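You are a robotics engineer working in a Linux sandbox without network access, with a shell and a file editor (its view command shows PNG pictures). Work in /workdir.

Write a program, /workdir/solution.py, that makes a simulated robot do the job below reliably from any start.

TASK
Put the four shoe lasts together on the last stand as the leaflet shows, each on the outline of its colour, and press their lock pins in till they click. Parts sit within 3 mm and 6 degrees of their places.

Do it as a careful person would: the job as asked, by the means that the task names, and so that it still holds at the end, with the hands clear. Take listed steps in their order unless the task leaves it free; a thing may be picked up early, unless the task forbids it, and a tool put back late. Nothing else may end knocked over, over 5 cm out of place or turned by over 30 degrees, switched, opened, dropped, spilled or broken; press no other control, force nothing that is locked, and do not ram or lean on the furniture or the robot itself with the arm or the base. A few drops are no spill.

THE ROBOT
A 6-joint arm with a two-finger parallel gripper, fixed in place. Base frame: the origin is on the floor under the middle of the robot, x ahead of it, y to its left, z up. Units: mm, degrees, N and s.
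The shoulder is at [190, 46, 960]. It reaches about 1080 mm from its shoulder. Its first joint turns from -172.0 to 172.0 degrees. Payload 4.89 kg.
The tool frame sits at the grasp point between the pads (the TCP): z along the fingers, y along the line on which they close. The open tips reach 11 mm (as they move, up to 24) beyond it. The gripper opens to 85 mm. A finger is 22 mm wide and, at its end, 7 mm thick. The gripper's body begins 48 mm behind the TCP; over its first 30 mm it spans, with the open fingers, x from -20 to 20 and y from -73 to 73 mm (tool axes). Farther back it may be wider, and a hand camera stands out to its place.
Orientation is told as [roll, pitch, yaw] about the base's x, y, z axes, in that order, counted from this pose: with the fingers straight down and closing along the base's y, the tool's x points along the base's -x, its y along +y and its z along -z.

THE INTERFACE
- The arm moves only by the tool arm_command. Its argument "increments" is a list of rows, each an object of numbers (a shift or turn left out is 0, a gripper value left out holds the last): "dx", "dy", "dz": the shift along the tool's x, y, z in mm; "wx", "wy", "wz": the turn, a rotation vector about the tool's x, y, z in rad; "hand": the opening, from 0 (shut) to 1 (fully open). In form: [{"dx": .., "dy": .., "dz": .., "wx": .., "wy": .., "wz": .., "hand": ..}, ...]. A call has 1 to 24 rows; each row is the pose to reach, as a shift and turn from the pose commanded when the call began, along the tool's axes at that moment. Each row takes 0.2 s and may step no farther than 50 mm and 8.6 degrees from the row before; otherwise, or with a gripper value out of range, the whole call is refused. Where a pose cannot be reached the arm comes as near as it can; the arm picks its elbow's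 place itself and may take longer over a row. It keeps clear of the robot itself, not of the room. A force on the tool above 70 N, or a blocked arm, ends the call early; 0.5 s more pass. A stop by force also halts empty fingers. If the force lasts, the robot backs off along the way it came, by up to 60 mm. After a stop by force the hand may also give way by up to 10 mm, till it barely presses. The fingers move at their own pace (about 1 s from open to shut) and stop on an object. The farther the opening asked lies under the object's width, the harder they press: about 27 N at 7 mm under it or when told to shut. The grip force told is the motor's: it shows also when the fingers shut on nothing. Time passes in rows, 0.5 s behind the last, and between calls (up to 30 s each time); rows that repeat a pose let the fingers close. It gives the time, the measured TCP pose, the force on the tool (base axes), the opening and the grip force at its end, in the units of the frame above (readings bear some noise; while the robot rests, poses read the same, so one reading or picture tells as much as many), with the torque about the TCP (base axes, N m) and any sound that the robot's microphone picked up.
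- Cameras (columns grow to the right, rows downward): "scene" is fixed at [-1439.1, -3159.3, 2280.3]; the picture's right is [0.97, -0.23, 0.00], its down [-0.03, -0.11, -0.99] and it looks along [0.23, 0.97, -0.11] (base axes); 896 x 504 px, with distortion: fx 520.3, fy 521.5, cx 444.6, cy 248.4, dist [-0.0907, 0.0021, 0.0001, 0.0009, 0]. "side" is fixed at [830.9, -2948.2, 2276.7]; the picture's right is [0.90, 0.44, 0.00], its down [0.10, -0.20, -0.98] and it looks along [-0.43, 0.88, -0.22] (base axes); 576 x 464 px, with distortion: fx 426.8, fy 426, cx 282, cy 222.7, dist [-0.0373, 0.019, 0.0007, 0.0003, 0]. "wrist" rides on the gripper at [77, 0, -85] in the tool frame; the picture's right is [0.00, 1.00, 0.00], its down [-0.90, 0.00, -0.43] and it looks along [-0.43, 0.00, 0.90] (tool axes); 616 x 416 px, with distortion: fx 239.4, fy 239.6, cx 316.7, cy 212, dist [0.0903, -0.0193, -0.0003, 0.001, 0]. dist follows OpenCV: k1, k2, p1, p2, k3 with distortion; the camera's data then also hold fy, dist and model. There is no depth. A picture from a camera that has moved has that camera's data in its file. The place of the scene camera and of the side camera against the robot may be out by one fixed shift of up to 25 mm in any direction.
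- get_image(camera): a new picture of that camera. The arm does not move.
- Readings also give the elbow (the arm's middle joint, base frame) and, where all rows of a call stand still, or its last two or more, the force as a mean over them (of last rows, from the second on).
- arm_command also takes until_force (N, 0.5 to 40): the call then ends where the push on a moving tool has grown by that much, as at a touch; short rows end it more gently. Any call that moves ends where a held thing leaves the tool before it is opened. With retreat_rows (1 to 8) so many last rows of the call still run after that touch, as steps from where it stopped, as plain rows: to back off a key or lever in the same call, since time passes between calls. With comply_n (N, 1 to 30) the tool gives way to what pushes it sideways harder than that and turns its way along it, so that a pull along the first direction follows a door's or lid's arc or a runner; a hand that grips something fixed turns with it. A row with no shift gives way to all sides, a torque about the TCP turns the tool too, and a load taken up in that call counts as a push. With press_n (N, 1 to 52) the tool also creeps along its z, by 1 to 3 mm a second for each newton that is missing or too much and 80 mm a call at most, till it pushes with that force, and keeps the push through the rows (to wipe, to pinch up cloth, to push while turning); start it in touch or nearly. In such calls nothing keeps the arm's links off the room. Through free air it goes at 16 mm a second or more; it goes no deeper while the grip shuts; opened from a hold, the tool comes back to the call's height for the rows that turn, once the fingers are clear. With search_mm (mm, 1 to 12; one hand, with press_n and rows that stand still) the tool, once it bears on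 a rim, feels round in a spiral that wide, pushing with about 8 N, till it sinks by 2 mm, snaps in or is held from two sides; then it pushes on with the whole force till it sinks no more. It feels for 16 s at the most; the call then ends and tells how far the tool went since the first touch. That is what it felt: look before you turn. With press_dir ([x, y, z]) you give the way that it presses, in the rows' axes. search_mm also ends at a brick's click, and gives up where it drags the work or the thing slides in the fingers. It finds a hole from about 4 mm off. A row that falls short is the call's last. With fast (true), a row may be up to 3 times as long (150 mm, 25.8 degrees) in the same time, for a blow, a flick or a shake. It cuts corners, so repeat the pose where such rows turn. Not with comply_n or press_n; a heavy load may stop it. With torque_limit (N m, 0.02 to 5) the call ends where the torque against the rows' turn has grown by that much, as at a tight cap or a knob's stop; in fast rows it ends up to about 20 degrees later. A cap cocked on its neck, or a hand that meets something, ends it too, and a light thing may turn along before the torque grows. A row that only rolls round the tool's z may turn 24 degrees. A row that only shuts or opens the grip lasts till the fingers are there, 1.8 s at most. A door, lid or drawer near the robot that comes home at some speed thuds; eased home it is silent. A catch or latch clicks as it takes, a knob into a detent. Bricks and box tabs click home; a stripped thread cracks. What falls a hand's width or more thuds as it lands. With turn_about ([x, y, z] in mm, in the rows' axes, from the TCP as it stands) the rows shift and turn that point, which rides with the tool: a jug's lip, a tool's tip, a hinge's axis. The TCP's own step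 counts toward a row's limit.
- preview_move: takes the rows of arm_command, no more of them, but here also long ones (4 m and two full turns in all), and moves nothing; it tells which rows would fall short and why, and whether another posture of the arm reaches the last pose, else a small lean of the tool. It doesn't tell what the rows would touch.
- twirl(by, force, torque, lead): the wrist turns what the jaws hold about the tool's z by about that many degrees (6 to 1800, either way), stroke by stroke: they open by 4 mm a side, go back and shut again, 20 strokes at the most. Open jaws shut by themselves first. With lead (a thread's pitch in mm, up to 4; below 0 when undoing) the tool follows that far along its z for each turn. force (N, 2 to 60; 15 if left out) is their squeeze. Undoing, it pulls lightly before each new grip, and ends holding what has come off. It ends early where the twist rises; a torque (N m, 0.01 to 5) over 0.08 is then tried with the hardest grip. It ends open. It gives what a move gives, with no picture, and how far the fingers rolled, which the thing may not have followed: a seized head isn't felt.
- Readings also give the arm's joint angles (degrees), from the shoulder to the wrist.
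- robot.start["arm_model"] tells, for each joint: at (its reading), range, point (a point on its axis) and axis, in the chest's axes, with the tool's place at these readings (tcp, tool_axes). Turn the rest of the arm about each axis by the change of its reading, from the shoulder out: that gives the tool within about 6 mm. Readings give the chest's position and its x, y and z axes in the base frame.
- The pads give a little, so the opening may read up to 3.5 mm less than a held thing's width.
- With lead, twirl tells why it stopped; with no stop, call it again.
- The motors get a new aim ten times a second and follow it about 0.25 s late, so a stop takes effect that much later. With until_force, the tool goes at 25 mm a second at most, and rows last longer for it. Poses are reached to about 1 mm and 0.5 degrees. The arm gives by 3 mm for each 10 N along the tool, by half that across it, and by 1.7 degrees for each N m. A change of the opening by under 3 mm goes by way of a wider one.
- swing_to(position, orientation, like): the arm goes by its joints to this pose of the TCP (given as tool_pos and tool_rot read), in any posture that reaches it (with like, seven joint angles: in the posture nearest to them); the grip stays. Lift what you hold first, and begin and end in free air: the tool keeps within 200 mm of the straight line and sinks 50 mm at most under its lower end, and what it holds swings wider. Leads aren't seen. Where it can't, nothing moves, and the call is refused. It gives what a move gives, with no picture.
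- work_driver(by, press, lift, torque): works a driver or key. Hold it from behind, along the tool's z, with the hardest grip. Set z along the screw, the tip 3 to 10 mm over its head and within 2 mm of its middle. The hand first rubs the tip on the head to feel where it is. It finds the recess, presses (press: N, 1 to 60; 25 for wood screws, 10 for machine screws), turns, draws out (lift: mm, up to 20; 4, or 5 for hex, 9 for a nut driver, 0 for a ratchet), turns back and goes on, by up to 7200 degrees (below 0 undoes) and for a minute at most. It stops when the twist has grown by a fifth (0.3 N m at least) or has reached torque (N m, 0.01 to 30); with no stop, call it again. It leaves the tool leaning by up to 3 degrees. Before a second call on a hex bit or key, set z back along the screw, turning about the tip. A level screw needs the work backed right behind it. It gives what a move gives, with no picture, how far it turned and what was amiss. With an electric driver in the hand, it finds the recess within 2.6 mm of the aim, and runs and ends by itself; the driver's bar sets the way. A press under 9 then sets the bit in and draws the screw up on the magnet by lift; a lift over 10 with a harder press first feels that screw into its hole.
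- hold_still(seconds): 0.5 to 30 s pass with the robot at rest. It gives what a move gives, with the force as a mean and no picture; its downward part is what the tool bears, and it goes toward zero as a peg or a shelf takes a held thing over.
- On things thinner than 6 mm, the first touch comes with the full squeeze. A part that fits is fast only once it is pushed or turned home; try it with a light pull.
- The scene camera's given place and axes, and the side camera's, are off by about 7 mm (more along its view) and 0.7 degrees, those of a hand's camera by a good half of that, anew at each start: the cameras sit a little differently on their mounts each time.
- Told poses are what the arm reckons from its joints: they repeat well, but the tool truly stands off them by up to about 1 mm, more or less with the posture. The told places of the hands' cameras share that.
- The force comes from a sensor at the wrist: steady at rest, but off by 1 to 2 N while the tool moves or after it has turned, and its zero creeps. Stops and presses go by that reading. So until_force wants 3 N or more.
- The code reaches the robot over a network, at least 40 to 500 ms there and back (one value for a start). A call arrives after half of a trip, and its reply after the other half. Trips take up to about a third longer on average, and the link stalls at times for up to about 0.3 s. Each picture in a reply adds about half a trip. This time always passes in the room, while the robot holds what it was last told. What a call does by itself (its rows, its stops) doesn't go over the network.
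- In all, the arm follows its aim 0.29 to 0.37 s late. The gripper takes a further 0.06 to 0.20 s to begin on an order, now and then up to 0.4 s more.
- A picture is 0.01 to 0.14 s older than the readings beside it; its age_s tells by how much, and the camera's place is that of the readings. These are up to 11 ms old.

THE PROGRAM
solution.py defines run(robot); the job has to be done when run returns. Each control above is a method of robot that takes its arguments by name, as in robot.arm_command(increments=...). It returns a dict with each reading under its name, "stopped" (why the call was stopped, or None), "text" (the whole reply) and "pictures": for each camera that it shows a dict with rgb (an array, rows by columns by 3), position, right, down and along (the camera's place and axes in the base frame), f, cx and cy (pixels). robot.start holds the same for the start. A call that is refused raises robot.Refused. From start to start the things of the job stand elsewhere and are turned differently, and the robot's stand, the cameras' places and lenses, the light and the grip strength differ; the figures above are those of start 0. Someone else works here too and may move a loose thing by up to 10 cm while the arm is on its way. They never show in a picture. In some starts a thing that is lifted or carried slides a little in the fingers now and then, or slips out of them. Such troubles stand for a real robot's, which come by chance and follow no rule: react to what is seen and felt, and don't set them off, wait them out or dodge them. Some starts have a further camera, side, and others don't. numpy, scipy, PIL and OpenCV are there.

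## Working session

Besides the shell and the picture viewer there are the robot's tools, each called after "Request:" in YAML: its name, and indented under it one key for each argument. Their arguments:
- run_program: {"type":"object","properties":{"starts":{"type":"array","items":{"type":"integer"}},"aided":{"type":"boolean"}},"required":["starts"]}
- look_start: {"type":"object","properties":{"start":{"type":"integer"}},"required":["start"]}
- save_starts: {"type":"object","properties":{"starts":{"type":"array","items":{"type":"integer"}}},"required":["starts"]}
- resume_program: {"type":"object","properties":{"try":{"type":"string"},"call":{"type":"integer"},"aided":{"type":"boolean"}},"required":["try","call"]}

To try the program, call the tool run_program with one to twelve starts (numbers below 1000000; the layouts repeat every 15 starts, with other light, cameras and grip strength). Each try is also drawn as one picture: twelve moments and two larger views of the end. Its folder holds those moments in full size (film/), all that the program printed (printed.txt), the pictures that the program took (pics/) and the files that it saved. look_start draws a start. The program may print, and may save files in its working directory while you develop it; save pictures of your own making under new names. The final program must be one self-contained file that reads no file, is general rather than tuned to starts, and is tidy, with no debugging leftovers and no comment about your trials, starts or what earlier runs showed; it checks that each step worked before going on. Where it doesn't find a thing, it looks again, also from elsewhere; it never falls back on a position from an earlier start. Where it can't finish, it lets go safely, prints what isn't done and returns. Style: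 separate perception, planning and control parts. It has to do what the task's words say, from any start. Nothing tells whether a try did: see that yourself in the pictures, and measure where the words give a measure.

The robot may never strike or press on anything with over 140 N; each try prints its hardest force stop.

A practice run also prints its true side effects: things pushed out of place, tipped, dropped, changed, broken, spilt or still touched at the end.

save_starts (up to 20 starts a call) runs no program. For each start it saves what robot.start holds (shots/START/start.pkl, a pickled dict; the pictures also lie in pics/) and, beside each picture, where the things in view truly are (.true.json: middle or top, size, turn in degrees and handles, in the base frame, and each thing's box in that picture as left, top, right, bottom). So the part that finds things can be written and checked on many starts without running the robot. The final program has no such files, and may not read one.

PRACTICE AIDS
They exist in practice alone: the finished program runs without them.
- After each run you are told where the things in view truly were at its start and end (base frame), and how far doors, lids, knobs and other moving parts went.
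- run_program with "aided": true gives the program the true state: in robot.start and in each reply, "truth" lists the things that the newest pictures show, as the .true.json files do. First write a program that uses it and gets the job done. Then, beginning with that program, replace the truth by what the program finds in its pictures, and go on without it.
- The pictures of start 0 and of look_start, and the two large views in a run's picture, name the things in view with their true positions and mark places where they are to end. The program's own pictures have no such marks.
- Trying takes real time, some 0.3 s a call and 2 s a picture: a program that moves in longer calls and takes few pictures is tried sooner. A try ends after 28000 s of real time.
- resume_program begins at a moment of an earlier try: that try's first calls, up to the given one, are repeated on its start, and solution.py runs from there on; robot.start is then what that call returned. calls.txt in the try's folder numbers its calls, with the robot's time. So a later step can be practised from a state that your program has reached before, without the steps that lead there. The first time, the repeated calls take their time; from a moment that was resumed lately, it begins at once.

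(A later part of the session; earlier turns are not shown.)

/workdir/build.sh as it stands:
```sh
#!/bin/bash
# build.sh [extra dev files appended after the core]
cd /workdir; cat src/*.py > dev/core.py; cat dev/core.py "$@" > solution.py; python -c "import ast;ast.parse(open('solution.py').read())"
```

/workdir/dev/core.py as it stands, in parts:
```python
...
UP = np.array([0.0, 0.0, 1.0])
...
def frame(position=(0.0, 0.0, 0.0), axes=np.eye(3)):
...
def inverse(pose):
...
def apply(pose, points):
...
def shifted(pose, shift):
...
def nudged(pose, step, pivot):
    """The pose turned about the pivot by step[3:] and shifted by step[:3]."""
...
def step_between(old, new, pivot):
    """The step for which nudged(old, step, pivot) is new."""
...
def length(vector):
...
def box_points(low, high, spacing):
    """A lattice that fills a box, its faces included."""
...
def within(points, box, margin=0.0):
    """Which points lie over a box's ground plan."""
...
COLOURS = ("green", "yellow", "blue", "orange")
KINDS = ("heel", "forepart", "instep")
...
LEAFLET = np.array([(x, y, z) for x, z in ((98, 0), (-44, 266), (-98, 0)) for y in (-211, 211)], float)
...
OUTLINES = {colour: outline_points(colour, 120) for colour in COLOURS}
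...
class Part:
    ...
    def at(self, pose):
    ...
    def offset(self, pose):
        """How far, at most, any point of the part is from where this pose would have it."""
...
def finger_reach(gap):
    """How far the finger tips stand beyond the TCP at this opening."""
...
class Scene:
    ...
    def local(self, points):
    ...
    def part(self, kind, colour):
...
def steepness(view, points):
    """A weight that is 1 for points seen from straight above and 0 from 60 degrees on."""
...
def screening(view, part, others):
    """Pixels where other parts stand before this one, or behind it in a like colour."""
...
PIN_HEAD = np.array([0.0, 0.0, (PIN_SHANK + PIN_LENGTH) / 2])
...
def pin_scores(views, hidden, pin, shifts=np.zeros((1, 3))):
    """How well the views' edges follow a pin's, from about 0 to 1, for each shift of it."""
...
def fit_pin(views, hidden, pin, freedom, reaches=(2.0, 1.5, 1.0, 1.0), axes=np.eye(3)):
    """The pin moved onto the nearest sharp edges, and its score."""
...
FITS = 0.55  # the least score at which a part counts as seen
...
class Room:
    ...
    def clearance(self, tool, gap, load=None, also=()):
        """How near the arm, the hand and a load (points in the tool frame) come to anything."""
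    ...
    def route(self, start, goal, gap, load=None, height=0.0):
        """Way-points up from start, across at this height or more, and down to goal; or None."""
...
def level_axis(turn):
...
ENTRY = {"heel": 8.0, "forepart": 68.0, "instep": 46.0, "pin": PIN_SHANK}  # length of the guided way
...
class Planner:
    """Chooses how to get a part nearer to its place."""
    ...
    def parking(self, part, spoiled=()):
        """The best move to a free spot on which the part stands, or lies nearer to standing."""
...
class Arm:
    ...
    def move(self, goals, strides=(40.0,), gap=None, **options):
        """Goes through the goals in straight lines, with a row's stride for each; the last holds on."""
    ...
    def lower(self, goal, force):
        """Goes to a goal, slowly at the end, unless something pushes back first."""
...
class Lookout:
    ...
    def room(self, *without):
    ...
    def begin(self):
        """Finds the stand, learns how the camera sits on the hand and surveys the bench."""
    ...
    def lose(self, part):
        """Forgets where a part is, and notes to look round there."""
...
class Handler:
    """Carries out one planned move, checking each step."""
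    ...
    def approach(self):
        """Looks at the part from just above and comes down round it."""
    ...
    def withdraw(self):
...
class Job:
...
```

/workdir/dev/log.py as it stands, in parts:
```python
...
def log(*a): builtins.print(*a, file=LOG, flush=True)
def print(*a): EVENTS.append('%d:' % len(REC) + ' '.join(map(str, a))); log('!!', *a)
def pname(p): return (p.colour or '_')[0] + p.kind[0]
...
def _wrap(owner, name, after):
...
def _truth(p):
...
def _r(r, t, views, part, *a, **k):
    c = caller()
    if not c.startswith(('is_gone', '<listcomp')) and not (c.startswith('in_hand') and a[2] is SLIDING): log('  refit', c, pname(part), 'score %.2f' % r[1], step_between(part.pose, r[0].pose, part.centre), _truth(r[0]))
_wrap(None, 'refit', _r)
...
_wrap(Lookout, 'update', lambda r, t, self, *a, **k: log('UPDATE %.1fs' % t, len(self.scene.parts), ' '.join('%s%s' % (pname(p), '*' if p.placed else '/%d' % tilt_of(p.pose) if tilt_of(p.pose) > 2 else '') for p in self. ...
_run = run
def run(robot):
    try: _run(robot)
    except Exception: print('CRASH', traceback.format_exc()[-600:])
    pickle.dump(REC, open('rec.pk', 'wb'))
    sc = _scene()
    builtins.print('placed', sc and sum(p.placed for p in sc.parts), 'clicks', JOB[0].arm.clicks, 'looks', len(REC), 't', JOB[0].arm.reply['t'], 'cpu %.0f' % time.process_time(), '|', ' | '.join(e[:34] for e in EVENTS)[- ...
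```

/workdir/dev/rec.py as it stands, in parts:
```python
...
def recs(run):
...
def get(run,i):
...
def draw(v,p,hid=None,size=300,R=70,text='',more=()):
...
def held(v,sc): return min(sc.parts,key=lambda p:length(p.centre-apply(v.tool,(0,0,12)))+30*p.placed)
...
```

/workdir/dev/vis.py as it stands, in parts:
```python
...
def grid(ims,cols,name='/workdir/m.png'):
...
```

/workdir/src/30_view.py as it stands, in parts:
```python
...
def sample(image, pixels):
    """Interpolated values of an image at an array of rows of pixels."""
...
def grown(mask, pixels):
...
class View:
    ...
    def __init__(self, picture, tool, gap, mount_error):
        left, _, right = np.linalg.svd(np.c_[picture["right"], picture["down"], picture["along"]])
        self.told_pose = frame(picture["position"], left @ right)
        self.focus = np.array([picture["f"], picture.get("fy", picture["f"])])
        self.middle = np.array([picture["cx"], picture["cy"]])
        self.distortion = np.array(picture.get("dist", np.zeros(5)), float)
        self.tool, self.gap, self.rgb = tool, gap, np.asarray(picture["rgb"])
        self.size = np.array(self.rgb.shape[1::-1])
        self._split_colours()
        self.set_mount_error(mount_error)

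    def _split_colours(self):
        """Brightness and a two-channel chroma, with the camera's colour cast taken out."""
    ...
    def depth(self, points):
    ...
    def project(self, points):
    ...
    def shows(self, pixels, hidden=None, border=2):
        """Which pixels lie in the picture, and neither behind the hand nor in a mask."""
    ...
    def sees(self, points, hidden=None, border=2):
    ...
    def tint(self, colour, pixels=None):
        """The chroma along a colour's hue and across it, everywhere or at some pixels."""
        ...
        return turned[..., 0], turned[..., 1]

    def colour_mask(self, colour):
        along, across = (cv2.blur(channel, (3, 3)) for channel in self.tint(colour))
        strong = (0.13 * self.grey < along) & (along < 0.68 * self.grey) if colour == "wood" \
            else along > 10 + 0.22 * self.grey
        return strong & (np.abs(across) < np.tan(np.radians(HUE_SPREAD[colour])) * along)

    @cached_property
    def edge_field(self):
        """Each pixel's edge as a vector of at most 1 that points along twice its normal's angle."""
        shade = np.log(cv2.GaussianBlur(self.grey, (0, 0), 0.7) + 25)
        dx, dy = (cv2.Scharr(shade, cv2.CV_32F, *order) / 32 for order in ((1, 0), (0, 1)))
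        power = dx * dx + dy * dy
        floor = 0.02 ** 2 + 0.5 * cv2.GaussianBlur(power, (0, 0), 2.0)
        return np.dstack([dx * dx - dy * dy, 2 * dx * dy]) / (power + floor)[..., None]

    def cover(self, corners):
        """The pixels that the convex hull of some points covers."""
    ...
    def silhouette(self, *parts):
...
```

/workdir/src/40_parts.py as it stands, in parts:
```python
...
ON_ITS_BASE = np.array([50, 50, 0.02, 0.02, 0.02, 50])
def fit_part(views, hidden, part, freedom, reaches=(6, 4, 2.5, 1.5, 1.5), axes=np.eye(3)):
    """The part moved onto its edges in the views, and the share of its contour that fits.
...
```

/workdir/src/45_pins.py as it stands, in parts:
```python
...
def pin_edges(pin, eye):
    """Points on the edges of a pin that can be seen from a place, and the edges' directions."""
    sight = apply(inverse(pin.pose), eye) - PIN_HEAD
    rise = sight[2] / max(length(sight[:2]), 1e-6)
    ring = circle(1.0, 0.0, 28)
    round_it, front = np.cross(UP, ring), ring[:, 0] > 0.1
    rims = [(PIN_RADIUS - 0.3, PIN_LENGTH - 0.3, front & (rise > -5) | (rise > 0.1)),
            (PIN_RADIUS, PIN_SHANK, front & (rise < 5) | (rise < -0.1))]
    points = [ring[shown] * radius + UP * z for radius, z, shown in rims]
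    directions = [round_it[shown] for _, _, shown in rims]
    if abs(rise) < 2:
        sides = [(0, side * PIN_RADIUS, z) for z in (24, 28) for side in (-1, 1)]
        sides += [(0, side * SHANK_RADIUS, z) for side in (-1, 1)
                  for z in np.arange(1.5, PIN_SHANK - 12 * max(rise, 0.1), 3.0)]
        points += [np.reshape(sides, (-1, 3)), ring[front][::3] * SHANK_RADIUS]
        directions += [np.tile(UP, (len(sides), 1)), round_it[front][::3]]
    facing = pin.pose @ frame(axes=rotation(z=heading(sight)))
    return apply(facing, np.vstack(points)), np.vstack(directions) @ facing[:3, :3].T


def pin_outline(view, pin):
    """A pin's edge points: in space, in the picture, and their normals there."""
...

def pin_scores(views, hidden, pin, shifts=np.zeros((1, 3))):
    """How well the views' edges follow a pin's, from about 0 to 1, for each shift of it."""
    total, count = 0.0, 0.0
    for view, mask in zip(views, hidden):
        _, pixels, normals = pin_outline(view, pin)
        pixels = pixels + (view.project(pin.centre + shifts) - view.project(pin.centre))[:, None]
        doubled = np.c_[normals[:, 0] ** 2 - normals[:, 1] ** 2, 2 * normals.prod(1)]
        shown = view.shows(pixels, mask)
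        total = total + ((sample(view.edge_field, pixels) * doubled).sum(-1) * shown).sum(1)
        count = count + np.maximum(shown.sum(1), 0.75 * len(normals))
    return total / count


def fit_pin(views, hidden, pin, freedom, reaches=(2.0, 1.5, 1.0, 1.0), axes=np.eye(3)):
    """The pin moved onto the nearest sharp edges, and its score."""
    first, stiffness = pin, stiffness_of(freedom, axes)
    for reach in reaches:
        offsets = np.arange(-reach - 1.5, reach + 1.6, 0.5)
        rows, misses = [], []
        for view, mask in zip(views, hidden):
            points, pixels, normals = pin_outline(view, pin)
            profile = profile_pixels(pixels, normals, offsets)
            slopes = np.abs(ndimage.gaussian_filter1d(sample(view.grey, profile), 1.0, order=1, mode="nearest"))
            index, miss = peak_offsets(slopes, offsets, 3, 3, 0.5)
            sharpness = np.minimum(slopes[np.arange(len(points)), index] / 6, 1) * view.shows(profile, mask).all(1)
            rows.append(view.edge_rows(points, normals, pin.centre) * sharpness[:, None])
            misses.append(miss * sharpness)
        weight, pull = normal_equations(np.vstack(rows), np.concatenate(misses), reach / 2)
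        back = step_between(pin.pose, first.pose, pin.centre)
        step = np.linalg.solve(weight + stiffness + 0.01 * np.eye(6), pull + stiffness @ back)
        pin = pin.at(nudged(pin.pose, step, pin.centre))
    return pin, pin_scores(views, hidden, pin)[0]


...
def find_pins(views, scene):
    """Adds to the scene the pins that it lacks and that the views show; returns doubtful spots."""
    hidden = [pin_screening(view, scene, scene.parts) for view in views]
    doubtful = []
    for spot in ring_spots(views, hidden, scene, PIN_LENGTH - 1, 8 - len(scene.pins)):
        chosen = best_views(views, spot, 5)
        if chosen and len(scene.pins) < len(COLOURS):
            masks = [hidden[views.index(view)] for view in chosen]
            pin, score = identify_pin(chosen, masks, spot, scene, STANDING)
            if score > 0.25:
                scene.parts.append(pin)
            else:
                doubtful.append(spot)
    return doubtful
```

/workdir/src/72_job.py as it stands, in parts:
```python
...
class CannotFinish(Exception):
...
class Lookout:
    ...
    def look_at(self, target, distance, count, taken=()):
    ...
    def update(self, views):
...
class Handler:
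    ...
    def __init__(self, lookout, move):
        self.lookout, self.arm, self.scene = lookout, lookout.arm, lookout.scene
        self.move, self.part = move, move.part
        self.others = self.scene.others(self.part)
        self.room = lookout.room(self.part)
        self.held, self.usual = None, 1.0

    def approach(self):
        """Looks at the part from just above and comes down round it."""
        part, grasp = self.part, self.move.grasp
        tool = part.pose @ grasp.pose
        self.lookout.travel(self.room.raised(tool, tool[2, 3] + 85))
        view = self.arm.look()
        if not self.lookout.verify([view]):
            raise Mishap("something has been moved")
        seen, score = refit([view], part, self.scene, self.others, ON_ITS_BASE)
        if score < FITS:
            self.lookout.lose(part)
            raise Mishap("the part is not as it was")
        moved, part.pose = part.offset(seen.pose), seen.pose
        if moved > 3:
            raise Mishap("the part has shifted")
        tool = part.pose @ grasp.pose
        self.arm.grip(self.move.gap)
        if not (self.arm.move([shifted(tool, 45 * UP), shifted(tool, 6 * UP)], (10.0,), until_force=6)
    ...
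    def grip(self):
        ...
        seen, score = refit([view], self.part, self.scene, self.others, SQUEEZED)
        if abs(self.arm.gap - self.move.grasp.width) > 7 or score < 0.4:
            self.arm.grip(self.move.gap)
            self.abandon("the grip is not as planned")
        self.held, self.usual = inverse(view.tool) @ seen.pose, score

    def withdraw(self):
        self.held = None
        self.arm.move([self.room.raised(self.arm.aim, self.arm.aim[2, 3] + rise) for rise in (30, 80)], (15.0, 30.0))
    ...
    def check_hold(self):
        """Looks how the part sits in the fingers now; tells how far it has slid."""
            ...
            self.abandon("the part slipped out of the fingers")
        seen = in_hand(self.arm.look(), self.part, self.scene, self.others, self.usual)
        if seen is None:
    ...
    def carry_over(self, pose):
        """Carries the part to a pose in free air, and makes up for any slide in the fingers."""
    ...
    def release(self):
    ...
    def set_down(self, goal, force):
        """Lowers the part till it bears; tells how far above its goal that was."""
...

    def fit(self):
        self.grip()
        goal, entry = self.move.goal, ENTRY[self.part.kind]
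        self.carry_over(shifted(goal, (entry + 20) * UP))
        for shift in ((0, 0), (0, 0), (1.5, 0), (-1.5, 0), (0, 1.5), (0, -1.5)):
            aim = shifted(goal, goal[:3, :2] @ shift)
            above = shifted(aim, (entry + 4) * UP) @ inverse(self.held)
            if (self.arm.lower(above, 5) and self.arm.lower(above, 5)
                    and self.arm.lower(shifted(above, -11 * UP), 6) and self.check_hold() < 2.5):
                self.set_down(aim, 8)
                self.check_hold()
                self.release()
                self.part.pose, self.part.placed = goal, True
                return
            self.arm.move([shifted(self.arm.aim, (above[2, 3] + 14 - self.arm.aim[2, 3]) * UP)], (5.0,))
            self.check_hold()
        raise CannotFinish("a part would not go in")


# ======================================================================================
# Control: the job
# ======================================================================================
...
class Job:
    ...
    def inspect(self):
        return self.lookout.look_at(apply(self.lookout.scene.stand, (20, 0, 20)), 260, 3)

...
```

View /workdir/m.png

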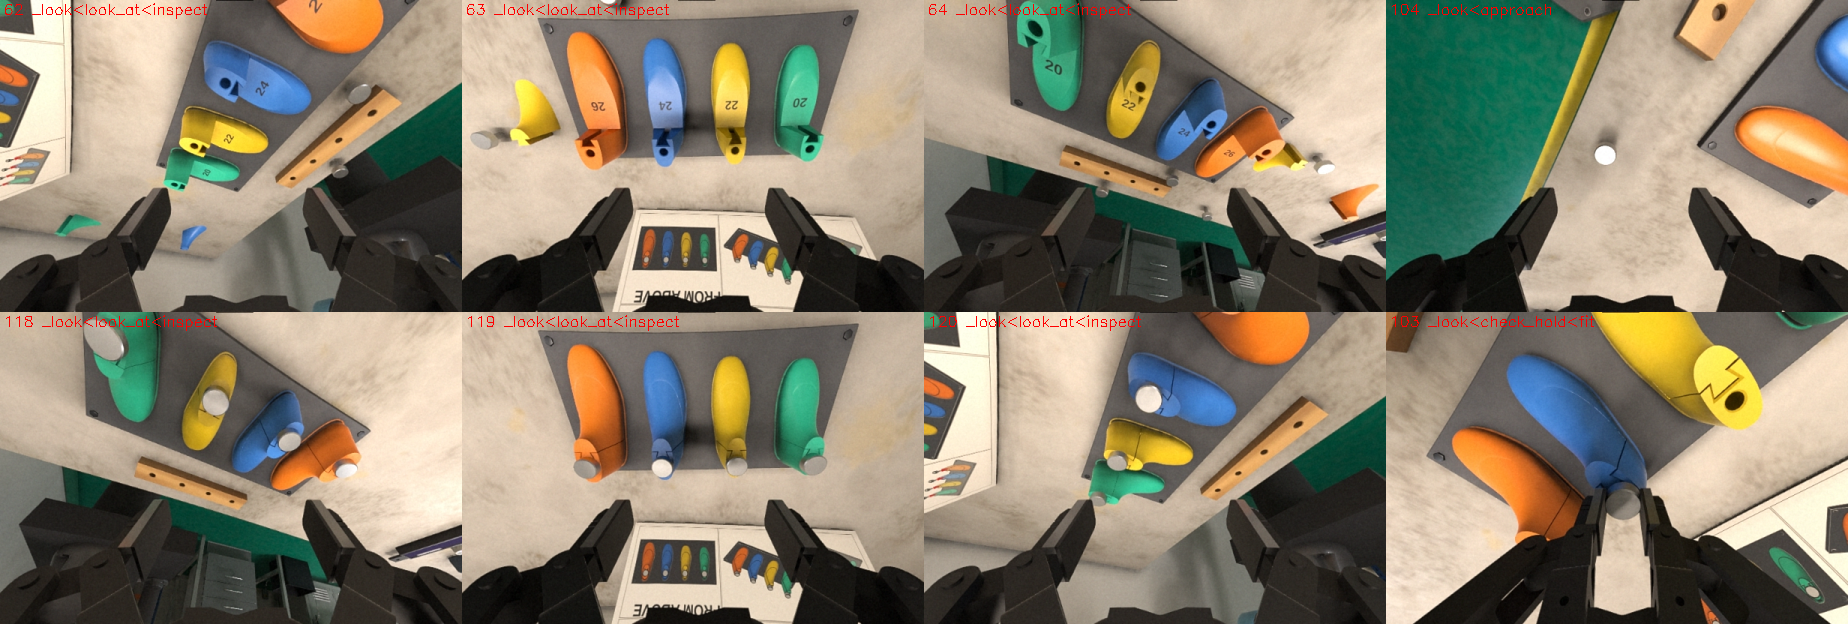

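```bash
cd /workdir && cat > src/48_track.py <<'E'
# ======================================================================================
# Perception: keeping track of known parts
# ======================================================================================

SQUEEZED = np.array([4, 4, 0.3, 0.5, 0.5, 6])
HELD_FAST = np.array([0.4, 0.4, 0.03, 0.05, 0.05, 0.2])
SLIDING = np.array([6, 0.5, 6, 0.5, 8, 1.0])  # in the tool's axes


def out_of_sight(view, part, scene, others):
    """Pixels that say nothing of a part: other parts, the leaflet beside it, its painted outline."""
    hidden = screening(view, part, others) | view.hand
    if within(apply(inverse(scene.leaflet), part.centre), ((-200, -330), (130, 330))):
        hidden |= view.cover(apply(scene.leaflet, LEAFLET))
    if part.colour is not None:
        hidden |= paint(view, scene, part.colour) & grown(~view.silhouette(part), 2)
    return hidden


def paint(view, scene, colour):
    """The pixels of a painted outline."""
    mask = np.zeros(view.grey.shape, np.uint8)
    points = apply(scene.stand, OUTLINES[colour])
    if view.depth(points).min() > 30:
        width = int(2.5 * view.focus[0] / view.depth(points).mean() + 2.5)
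        cv2.polylines(mask, [np.round(view.project(points) * 16).astype(np.int32)], True, 1, width, shift=4)
    return mask > 0


def refit(views, part, scene, others, freedom, axes=np.eye(3)):
    """Any part moved onto its edges in the views, and a score near 1 where it fits them well."""
    hidden = [out_of_sight(view, part, scene, others) for view in views]
    if part.kind != "pin":
        return fit_part(views, hidden, part, freedom, axes=axes)
    span = np.minimum(2 * np.asarray(freedom[:3]), 5)
    shifts = box_points(-span, span, 0.7) @ axes.T
    nearer = part.at(shifted(part.pose, shifts[pin_scores(views, hidden, part, shifts).argmax()]))
    pin, score = fit_pin(views, hidden, nearer, freedom, axes=axes)
    return pin, 1.8 * score


def misfit(view, part, hidden):
    """The pixels inside a part that lack its colour, and those outside that have it."""
    has, lacks = view.evidence(part.colour)
    shape = view.silhouette(part)
    return lacks & ~grown(~shape | hidden, 2), has & ~grown(shape | hidden, 2)


def in_hand(view, part, scene, others):
    """A held part as it is, if the view agrees; else as it has slid, or None if it isn't seen."""
    axes, hidden = view.tool[:3, :3], out_of_sight(view, part, scene, others)
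    steady = refit([view], part, scene, others, HELD_FAST, axes)
    if steady[1] > 0.85 and part.offset(steady[0].pose) < 1.3:
        return part

    def flaws(fit):
        seen, score = fit
        wrong = -20 * score if part.kind == "pin" else np.count_nonzero(misfit(view, seen, hidden)) / 25
        return wrong + part.offset(seen.pose) / 6

    pads = apply(view.tool, (0, 0, finger_reach(view.gap) - 5))
    guesses = [part.at(nudged(part.pose, np.r_[-sunk * UP, turn * axes[:, 1]], pads))
               for sunk in (0, 6) for turn in (0, -8, 8, -18, 18, -30, 30, -45, 45)]
    slid = min((refit([view], guess, scene, others, SLIDING, axes) for guess in guesses), key=flaws)
    seen, score = slid if flaws(slid) < flaws(steady) - 2 else steady
    if score < 0.3:
        return None
    return seen if part.offset(seen.pose) > 1.5 else part


def is_gone(views, part, scene):
    """Whether the views that should show a part plainly show that it isn't there."""
    votes, others = [], scene.others(part)
    for view in views:
        if length(part.centre - view.eye) < (260 if part.kind == "pin" else 420) and view.sees(part.centre):
            hidden = out_of_sight(view, part, scene, [other for other in others if other.colour != part.colour])
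            shown = view.sees(part.points, hidden).mean()
            if part.kind == "pin" and shown > 0.95 and steepness(view, part.centre) > 0.3:
                votes.append(refit([view], part, scene, others, ON_ITS_BASE)[1] < 0.36)
            elif part.kind != "pin" and shown > 0.5:
                lacking = misfit(view, part, hidden)[0].sum() / (view.silhouette(part) & ~hidden).sum()
                votes.append(lacking > (0.05 if part.placed else 0.2))
    return sum(votes) > len(votes) / 2


E
python - <<'E'
s=open('src/30_view.py').read()
s=s.replace('''    @cached_property
    def edge_field''','''    def evidence(self, colour):
        """The pixels that plainly have a colour, and those that plainly lack it."""
        if colour not in self._evidence:
            along, across = (cv2.blur(channel, (3, 3)) for channel in self.tint(colour))
            unlike = (along < 0.1 * self.grey) | (np.abs(across) > 0.7 * along + 4)
            self._evidence[colour] = self.colour_mask(colour), unlike & (self.grey > 45)
        return self._evidence[colour]

    @cached_property
    def edge_field''').replace("        self._split_colours()\n","        self._evidence = {}\n        self._split_colours()\n")
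open('src/30_view.py','w').write(s)
s=open('src/72_job.py').read()
s=s.replace("self.held, self.usual = None, 1.0","self.held = None").replace("score < FITS","score < 0.55").replace(", self.others, self.usual)",", self.others)")
s=s.replace('''        self.held, self.usual = inverse(view.tool) @ seen.pose, score
''','''        if self.part.kind == "pin" and self.part.offset(seen.pose) < 3:
            self.held = inverse(view.tool) @ self.part.pose
            self.held[1, 3] -= apply(self.held, PIN_HEAD)[1]
        else:
            self.held = inverse(view.tool) @ seen.pose
''').replace("> 7 or score < 0.4","> 7 or score < 0.3")
a=s.index("    def fit(self):"); b=s.index("# ====",a)
s=s[:a]+'''    def fit(self):
        self.grip()
        goal, entry = self.move.goal, ENTRY[self.part.kind]
        hover = shifted(goal, (entry + 20) * UP)
        for shift in ((0, 0), (0, 0), (1.5, 0), (-1.5, 0), (0, 1.5), (0, -1.5)):
            self.carry_over(shifted(hover, goal[:3, 0] * (60 if self.part.kind in KINDS[1:] else 0)))
            aim = shifted(goal, goal[:3, :2] @ shift)
            above = shifted(aim, (entry + 4) * UP) @ inverse(self.held)
            if (self.arm.move([shifted(above, 12 * UP)], (20.0,)) and self.arm.lower(above, 5)
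                    and self.arm.lower(shifted(above, -11 * UP), 6) and self.check_hold() < 2.5):
                print("seat %.1f" % self.set_down(aim, 12)) if 0 else self.set_down(aim, 12)
                self.part.pose = goal
                self.release()
                self.part.placed = True
                return
            print("missed")
            self.arm.move([shifted(self.arm.aim, (above[2, 3] + 14 - self.arm.aim[2, 3]) * UP)], (5.0,))
        raise CannotFinish("a part would not go in")


'''+s[b:]
s=s.replace('''print("seat %.1f" % self.set_down(aim, 12)) if 0 else ''','')
s=s.replace("        return self.lookout.look_at(apply(self.lookout.scene.stand, (20, 0, 20)), 260, 3)","        self.lookout.update(self.lookout.look_at(apply(self.lookout.scene.stand, (20, 0, 20)), 280, 3))")
open('src/72_job.py','w').write(s)
s=open('dev/log.py').read()
s=s.replace("_run = run","_wrap(Lookout, 'lose', lambda r, t, self, p: print('lose', pname(p), _truth(p)))\n_run = run").replace("if not c.startswith(('is_gone', '<listcomp'))","if not c.startswith(('is_gone', '<listcomp', '<genexpr'))")
s=s.replace("' | '.join(e[:34] for e in EVENTS)[-500:]","'|'.join(e[:18] for e in EVENTS)[-300:]")
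open('dev/log.py','w').write(s)
E
./build.sh dev/log.py; cd dev; cat > t21.py <<'E'
from rec import *
for run in sys.argv[1:]:
    out=[]
    for i,r in enumerate(recs(run)):
        if 'grip' in r['who']:
            v,sc=get(run,i); p=held(v,sc); q,s=refit([v],p,sc,sc.others(p),SQUEEZED); H=inverse(v.tool)@q.pose; k=sc.parts.index(p)
            for j in (i+1,i+2):
                v,sc=get(run,j); p=sc.parts[k]; p.pose=v.tool@H; t=time.time(); q=in_hand(v,p,sc,sc.others(p))
                if q is not p: out.append('%d %s %s %.1fs'%(j,pname(p),q and step_between(p.pose,q.pose,p.centre),time.time()-t))
        if 'inspect' in r['who'] or 'approach' in r['who']:
            v,sc=get(run,i); g=[pname(p) for p in sc.parts if is_gone([v],p,sc)]
            if g: out.append('%d gone %s'%(i,g))
    print(run,*out,sep='\n')
E
python t21.py 61 63
```

```text
61
96 _p [ -0.7   1.6   2.7 -20.4 -20.5   0.3] 0.2s
97 _p [ -0.2   1.3   3.2 -21.  -21.2   0.1] 0.2s
101 _p [ -1.1   0.7   2.4 -21.1 -21.2  -0.1] 0.2s
102 _p [ -1.4   1.5   3.4 -19.2 -19.4  -0. ] 0.2s
104 gone ['_p']
110 _p [ -0.    0.7   0.9  -8.3 -29.4  -0.1] 0.2s
111 _p [ -0.    0.8   1.5  -8.3 -30.4  -0. ] 0.2s
115 _p [  8.5   0.7 -12.4  -0.2 -15.6   0. ] 0.2s
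63
```

```bash
cd /workdir && python - <<'E'
s=open('src/45_pins.py').read()
a=s.index("def pin_scores"); b=s.index("def fit_pin")
s=s[:a]+'''def pin_scores(views, hidden, pin, shifts=np.zeros((1, 3))):
    """How much of a pin's edges the views show, 1 being about all, for each shift of it."""
    total = 0.0
    for view, mask in zip(views, hidden):
        _, pixels, normals = pin_outline(view, pin)
        pixels = pixels + (view.project(pin.centre + shifts) - view.project(pin.centre))[:, None]
        doubled = np.c_[normals[:, 0] ** 2 - normals[:, 1] ** 2, 2 * normals.prod(1)]
        match = (sample(view.edge_field, pixels) * doubled).sum(-1)
        total = total + ((match - 0.08) * view.shows(pixels, mask)).sum(1)
    return total / (22 * len(views))


'''+s[b:]
s=s.replace("if score > 0.25:","if score > 0.36:")
open('src/45_pins.py','w').write(s)
s=open('src/48_track.py').read()
s=s.replace('''    pin, score = fit_pin(views, hidden, nearer, freedom, axes=axes)
    return pin, 1.8 * score''','''    return fit_pin(views, hidden, nearer, freedom, axes=axes)''').replace("[1] < 0.36)","[1] < 0.25)")
open('src/48_track.py','w').write(s)
E
./build.sh dev/log.py; cd dev; export OMP_NUM_THREADS=1; (python t21.py 61 > a.txt & python t12.py 45 47 48 49 50 51 52 56 > b.txt; wait); cat a.txt b.txt; python - <<'E'
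from rec import *
v,sc=get(61,104)
print([(sc.local(p.centre),refit([v],p,sc,sc.others(p),ON_ITS_BASE)[1],v.project(p.centre)) for p in sc.pins])
E
```

```text
61
96 _p [ 0.8  0.1 -1.3  2.   1.5 -0.1] 0.2s
97 _p [ 1.7 -0.9 -2.1 -3.7 -3.7  0. ] 0.2s
101 _p [ 0.8 -1.  -2.   1.2  1.2 -0. ] 0.2s
102 _p [ 0.9 -1.1 -1.8 -4.6 -4.9  0. ] 0.2s
104 gone ['_p']
110 _p [ 1.6  0.1 -2.8 -1.1 -2.9 -0. ] 0.2s
111 _p [ 2.4 -0.  -3.3 -1.6 -6.2  0. ] 0.2s
115 _p [ 0.7  1.1 -1.4 -0.1  3.2 -0.1] 0.2s
116 _p [ 0.9  1.1 -1.1 -0.   3.3 -0. ] 0.2s
45 [1.4 85 32 82 t1 [1.7 76 31 73 t3 [2.1 80 39 85 t7 [18.5 14 34 52 t143 (x 29 25 50 t90 (x 4 15 15 t128 (x 3 9 22 t125 (x 17 32 40 t50 0.9 11.9
47 [0.6 86 14 91 t6 [0.7 82 23 80 t6 [0.7 87 36 89 t6 [1.3 57 46 59 t8 (x 0 5 15 t124 (x 12 25 47 t48 (x 3 22 19 t62 (x 3 6 12 t45 1.0 14.4
48 [0.6 99 27 96 t2 [0.7 94 27 90 t0 [1.0 97 52 95 t9 [0.6 87 69 114 t163 (x 16 19 19 t146 (x 16 13 20 t138 (x -1 3 9 t125 (x 11 29 24 t22 0.9 10.3
49 [0.9 90 23 89 t3 [1.0 62 19 60 t6 [0.9 83 22 79 t1 [2.3 58 54 59 t6 (x 13 16 19 t142 (x 0 18 19 t119 (x 22 25 50 t47 (x -1 9 9 t169 0.9 11.7
50 [0.5 85 21 81 t0 [1.1 68 21 66 t9 [0.8 56 37 55 t10 [0.9 58 21 67 t14 (x 11 25 23 t124 (x -1 14 22 t57 (x 17 31 31 t143 (x -5 13 16 t161 0.9 13.1
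51 [0.7 80 61 76 t9 [0.8 58 20 68 t8 [0.8 91 64 102 t11 [0.4 68 28 65 t2 (x -5 7 16 t154 (x -1 17 36 t125 (x 9 19 19 t153 (x -2 10 11 t163 0.9 14.1
52 [0.8 87 26 85 t5 [0.7 67 41 63 t1 [0.6 69 29 64 t6 [0.5 77 42 76 t6 (x 20 27 26 t92 (x 32 35 45 t121 (x 3 10 24 t120 (x 17 28 43 t124 0.9 10.2
56 [1.7 84 25 85 t10 [1.8 83 37 84 t9 [2.0 77 25 77 t7 [1.9 50 60 50 t167 (x 7 14 19 t44 (x 3 9 9 t127 (x 13 24 30 t144 (x 10 28 22 t137 0.8 12.6
[(array([-16.7, 132. ,  69.5]), np.float64(0.0), array([702.3, 272.6])), (array([-16.7,  44. ,  69.5]), np.float64(0.0), array([883.9, 148.5])), (array([247.1, -18.5,  10.5]), np.float64(0.0), array([ 526.6, -351.6])), (array([207.2, 223. ,  10.5]), np.float64(0.06108496668498597), array([315.3, 193.9]))]
```

```bash
cd /workdir/dev; python - <<'E'
from rec import *
ims=[]
for i in (94,95,96,97,99,100,101,102,108,109,110,115):
    v,sc=get(61,i); p=held(v,sc)
    if 'approach' in v.who: p,s=refit([v],p,sc,sc.others(p),ON_ITS_BASE)
    elif 'grip' in v.who: H=inverse(v.tool)@p.pose; H[1,3]-=apply(H,PIN_HEAD)[1]; p.pose=v.tool@H
    elif i!=115: p.pose=v.tool@H
    ims.append(draw(v,p,None,R=22,size=300,text='%.2f'%pin_scores([v],[None],p)[0]))
ims=[np.where(cv2.dilate((im==(255,0,0)).all(2).astype('u1'),np.ones((2,2)))[...,None]>0,np.uint8([255,0,0]),im) for im in ims]
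grid(ims,6)
E
```

```text
(no output)
```

View /workdir/m.png

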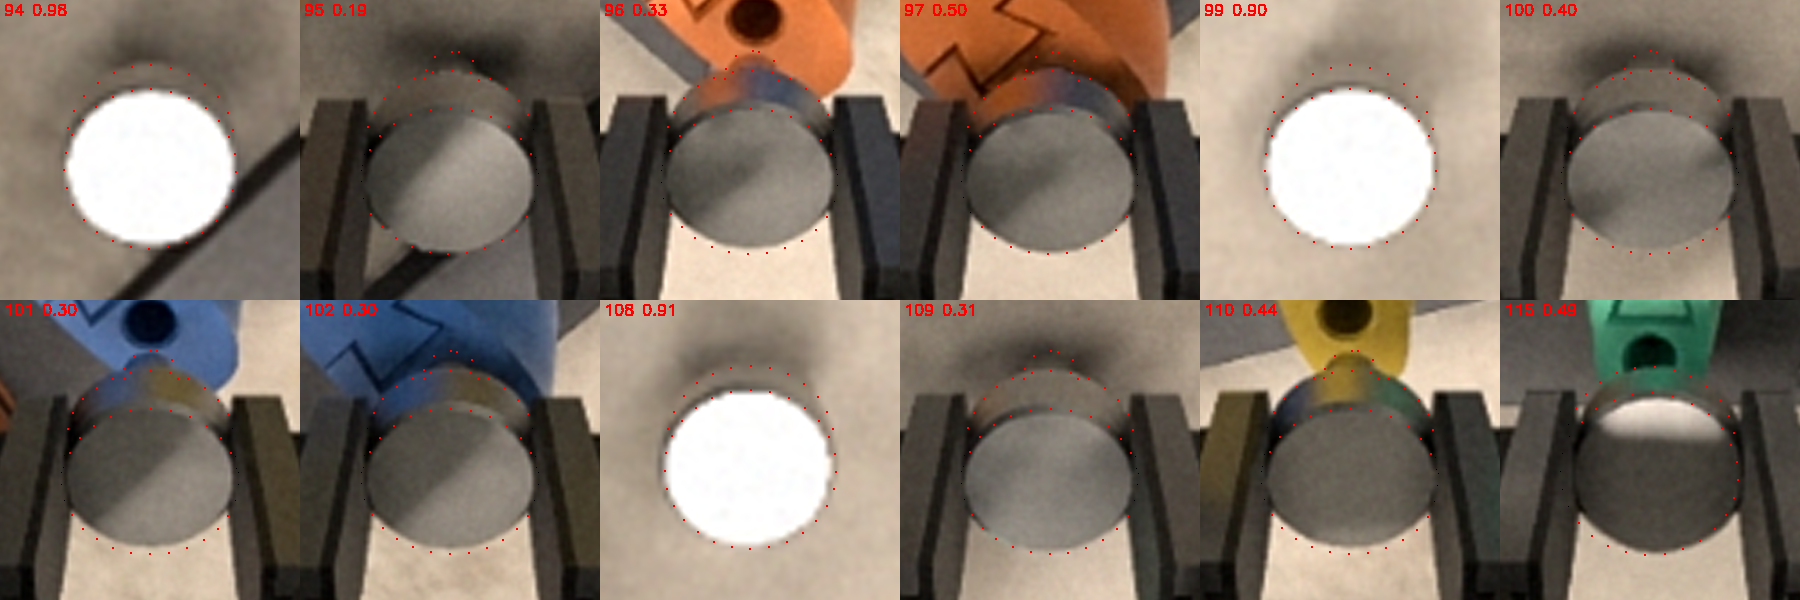

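```bash
cd /workdir && sed -i 's/(PIN_RADIUS - 0.3, PIN_LENGTH - 0.3, front/(PIN_RADIUS - 0.8, PIN_LENGTH - 0.1, front/' src/45_pins.py && cat > dev/chaos.py <<'E'

import os
START = int(os.getcwd().split('start')[-1]) if 'start' in os.getcwd() else 0
RNG = np.random.default_rng(START)
def drop(job, part, height, tilt, where=None):
    lo = job.lookout; pl = Planner(lo.scene, job.arm.kinematics)
    m = pl.parking(part)
    if m is None or m.grasp.lean > 15: return False
    h = Handler(lo, m); h.approach(); h.grip()
    goal = m.goal if where is None else shifted(m.goal, apply(lo.scene.stand, where) - m.goal[:3, 3])
    c = apply(goal, part.shape.centre)
    for k in range(40):
        g = shifted(nudged(goal, np.r_[0, 0, 0, level_axis(RNG.uniform(0, 360)) * tilt], c), UP * height)
        if h.room.clearance(g @ inverse(h.held), 85) > 10 and h.room.route(job.arm.aim, g @ inverse(h.held), job.arm.gap, apply(h.held, part.shape.hull)): break
        tilt *= 0.97
    h.carry_over(g); job.arm.grip(85); h.withdraw(); lo.lose(part)
    return True
if 900000 <= START < 910000:
    def work(self):
        lo = self.lookout; lo.begin(); sc = lo.scene
        for part in sc.pins + [sc.part(k, COLOURS[RNG.integers(4)]) for k in KINDS]:
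            try:
                if drop(self, part, RNG.uniform(30, 60) if part.kind == 'pin' else 90, RNG.uniform(10, 50) if part.kind == 'pin' else 70):
                    lead = lo.leads[0]; views = lo.look_at(lead, 240, 3)
                    ts = [t for r in REC[-3:] for t in r['truth'] if part.kind in t['name'] and (part.colour or 'lock') in t['name']]
                    ts = [t for t in ts if all(length(t['centre'] - q.centre) > 20 for q in sc.parts)]
                    lo.update(views); lo.leads = []
                    if ts:
                        t = min(ts, key=lambda t: length(t['centre'] - lead)); print('%s t%d d%d' % (pname(part), t['tilt'], length(t['centre'] - lead)))
                        if part.kind == 'pin':
                            lo.look_at(np.array(t['centre']), 185, 3); sc.parts.append(Part('pin', None, frame(t['centre'] - 15 * UP)))
            except Mishap as e: print(e)
    Job.work = work
    is_gone = lambda *a: False
E
./build.sh dev/chaos.py dev/log.py; cd dev; python t21.py 61
```

```text
61
104 gone ['_p']
```

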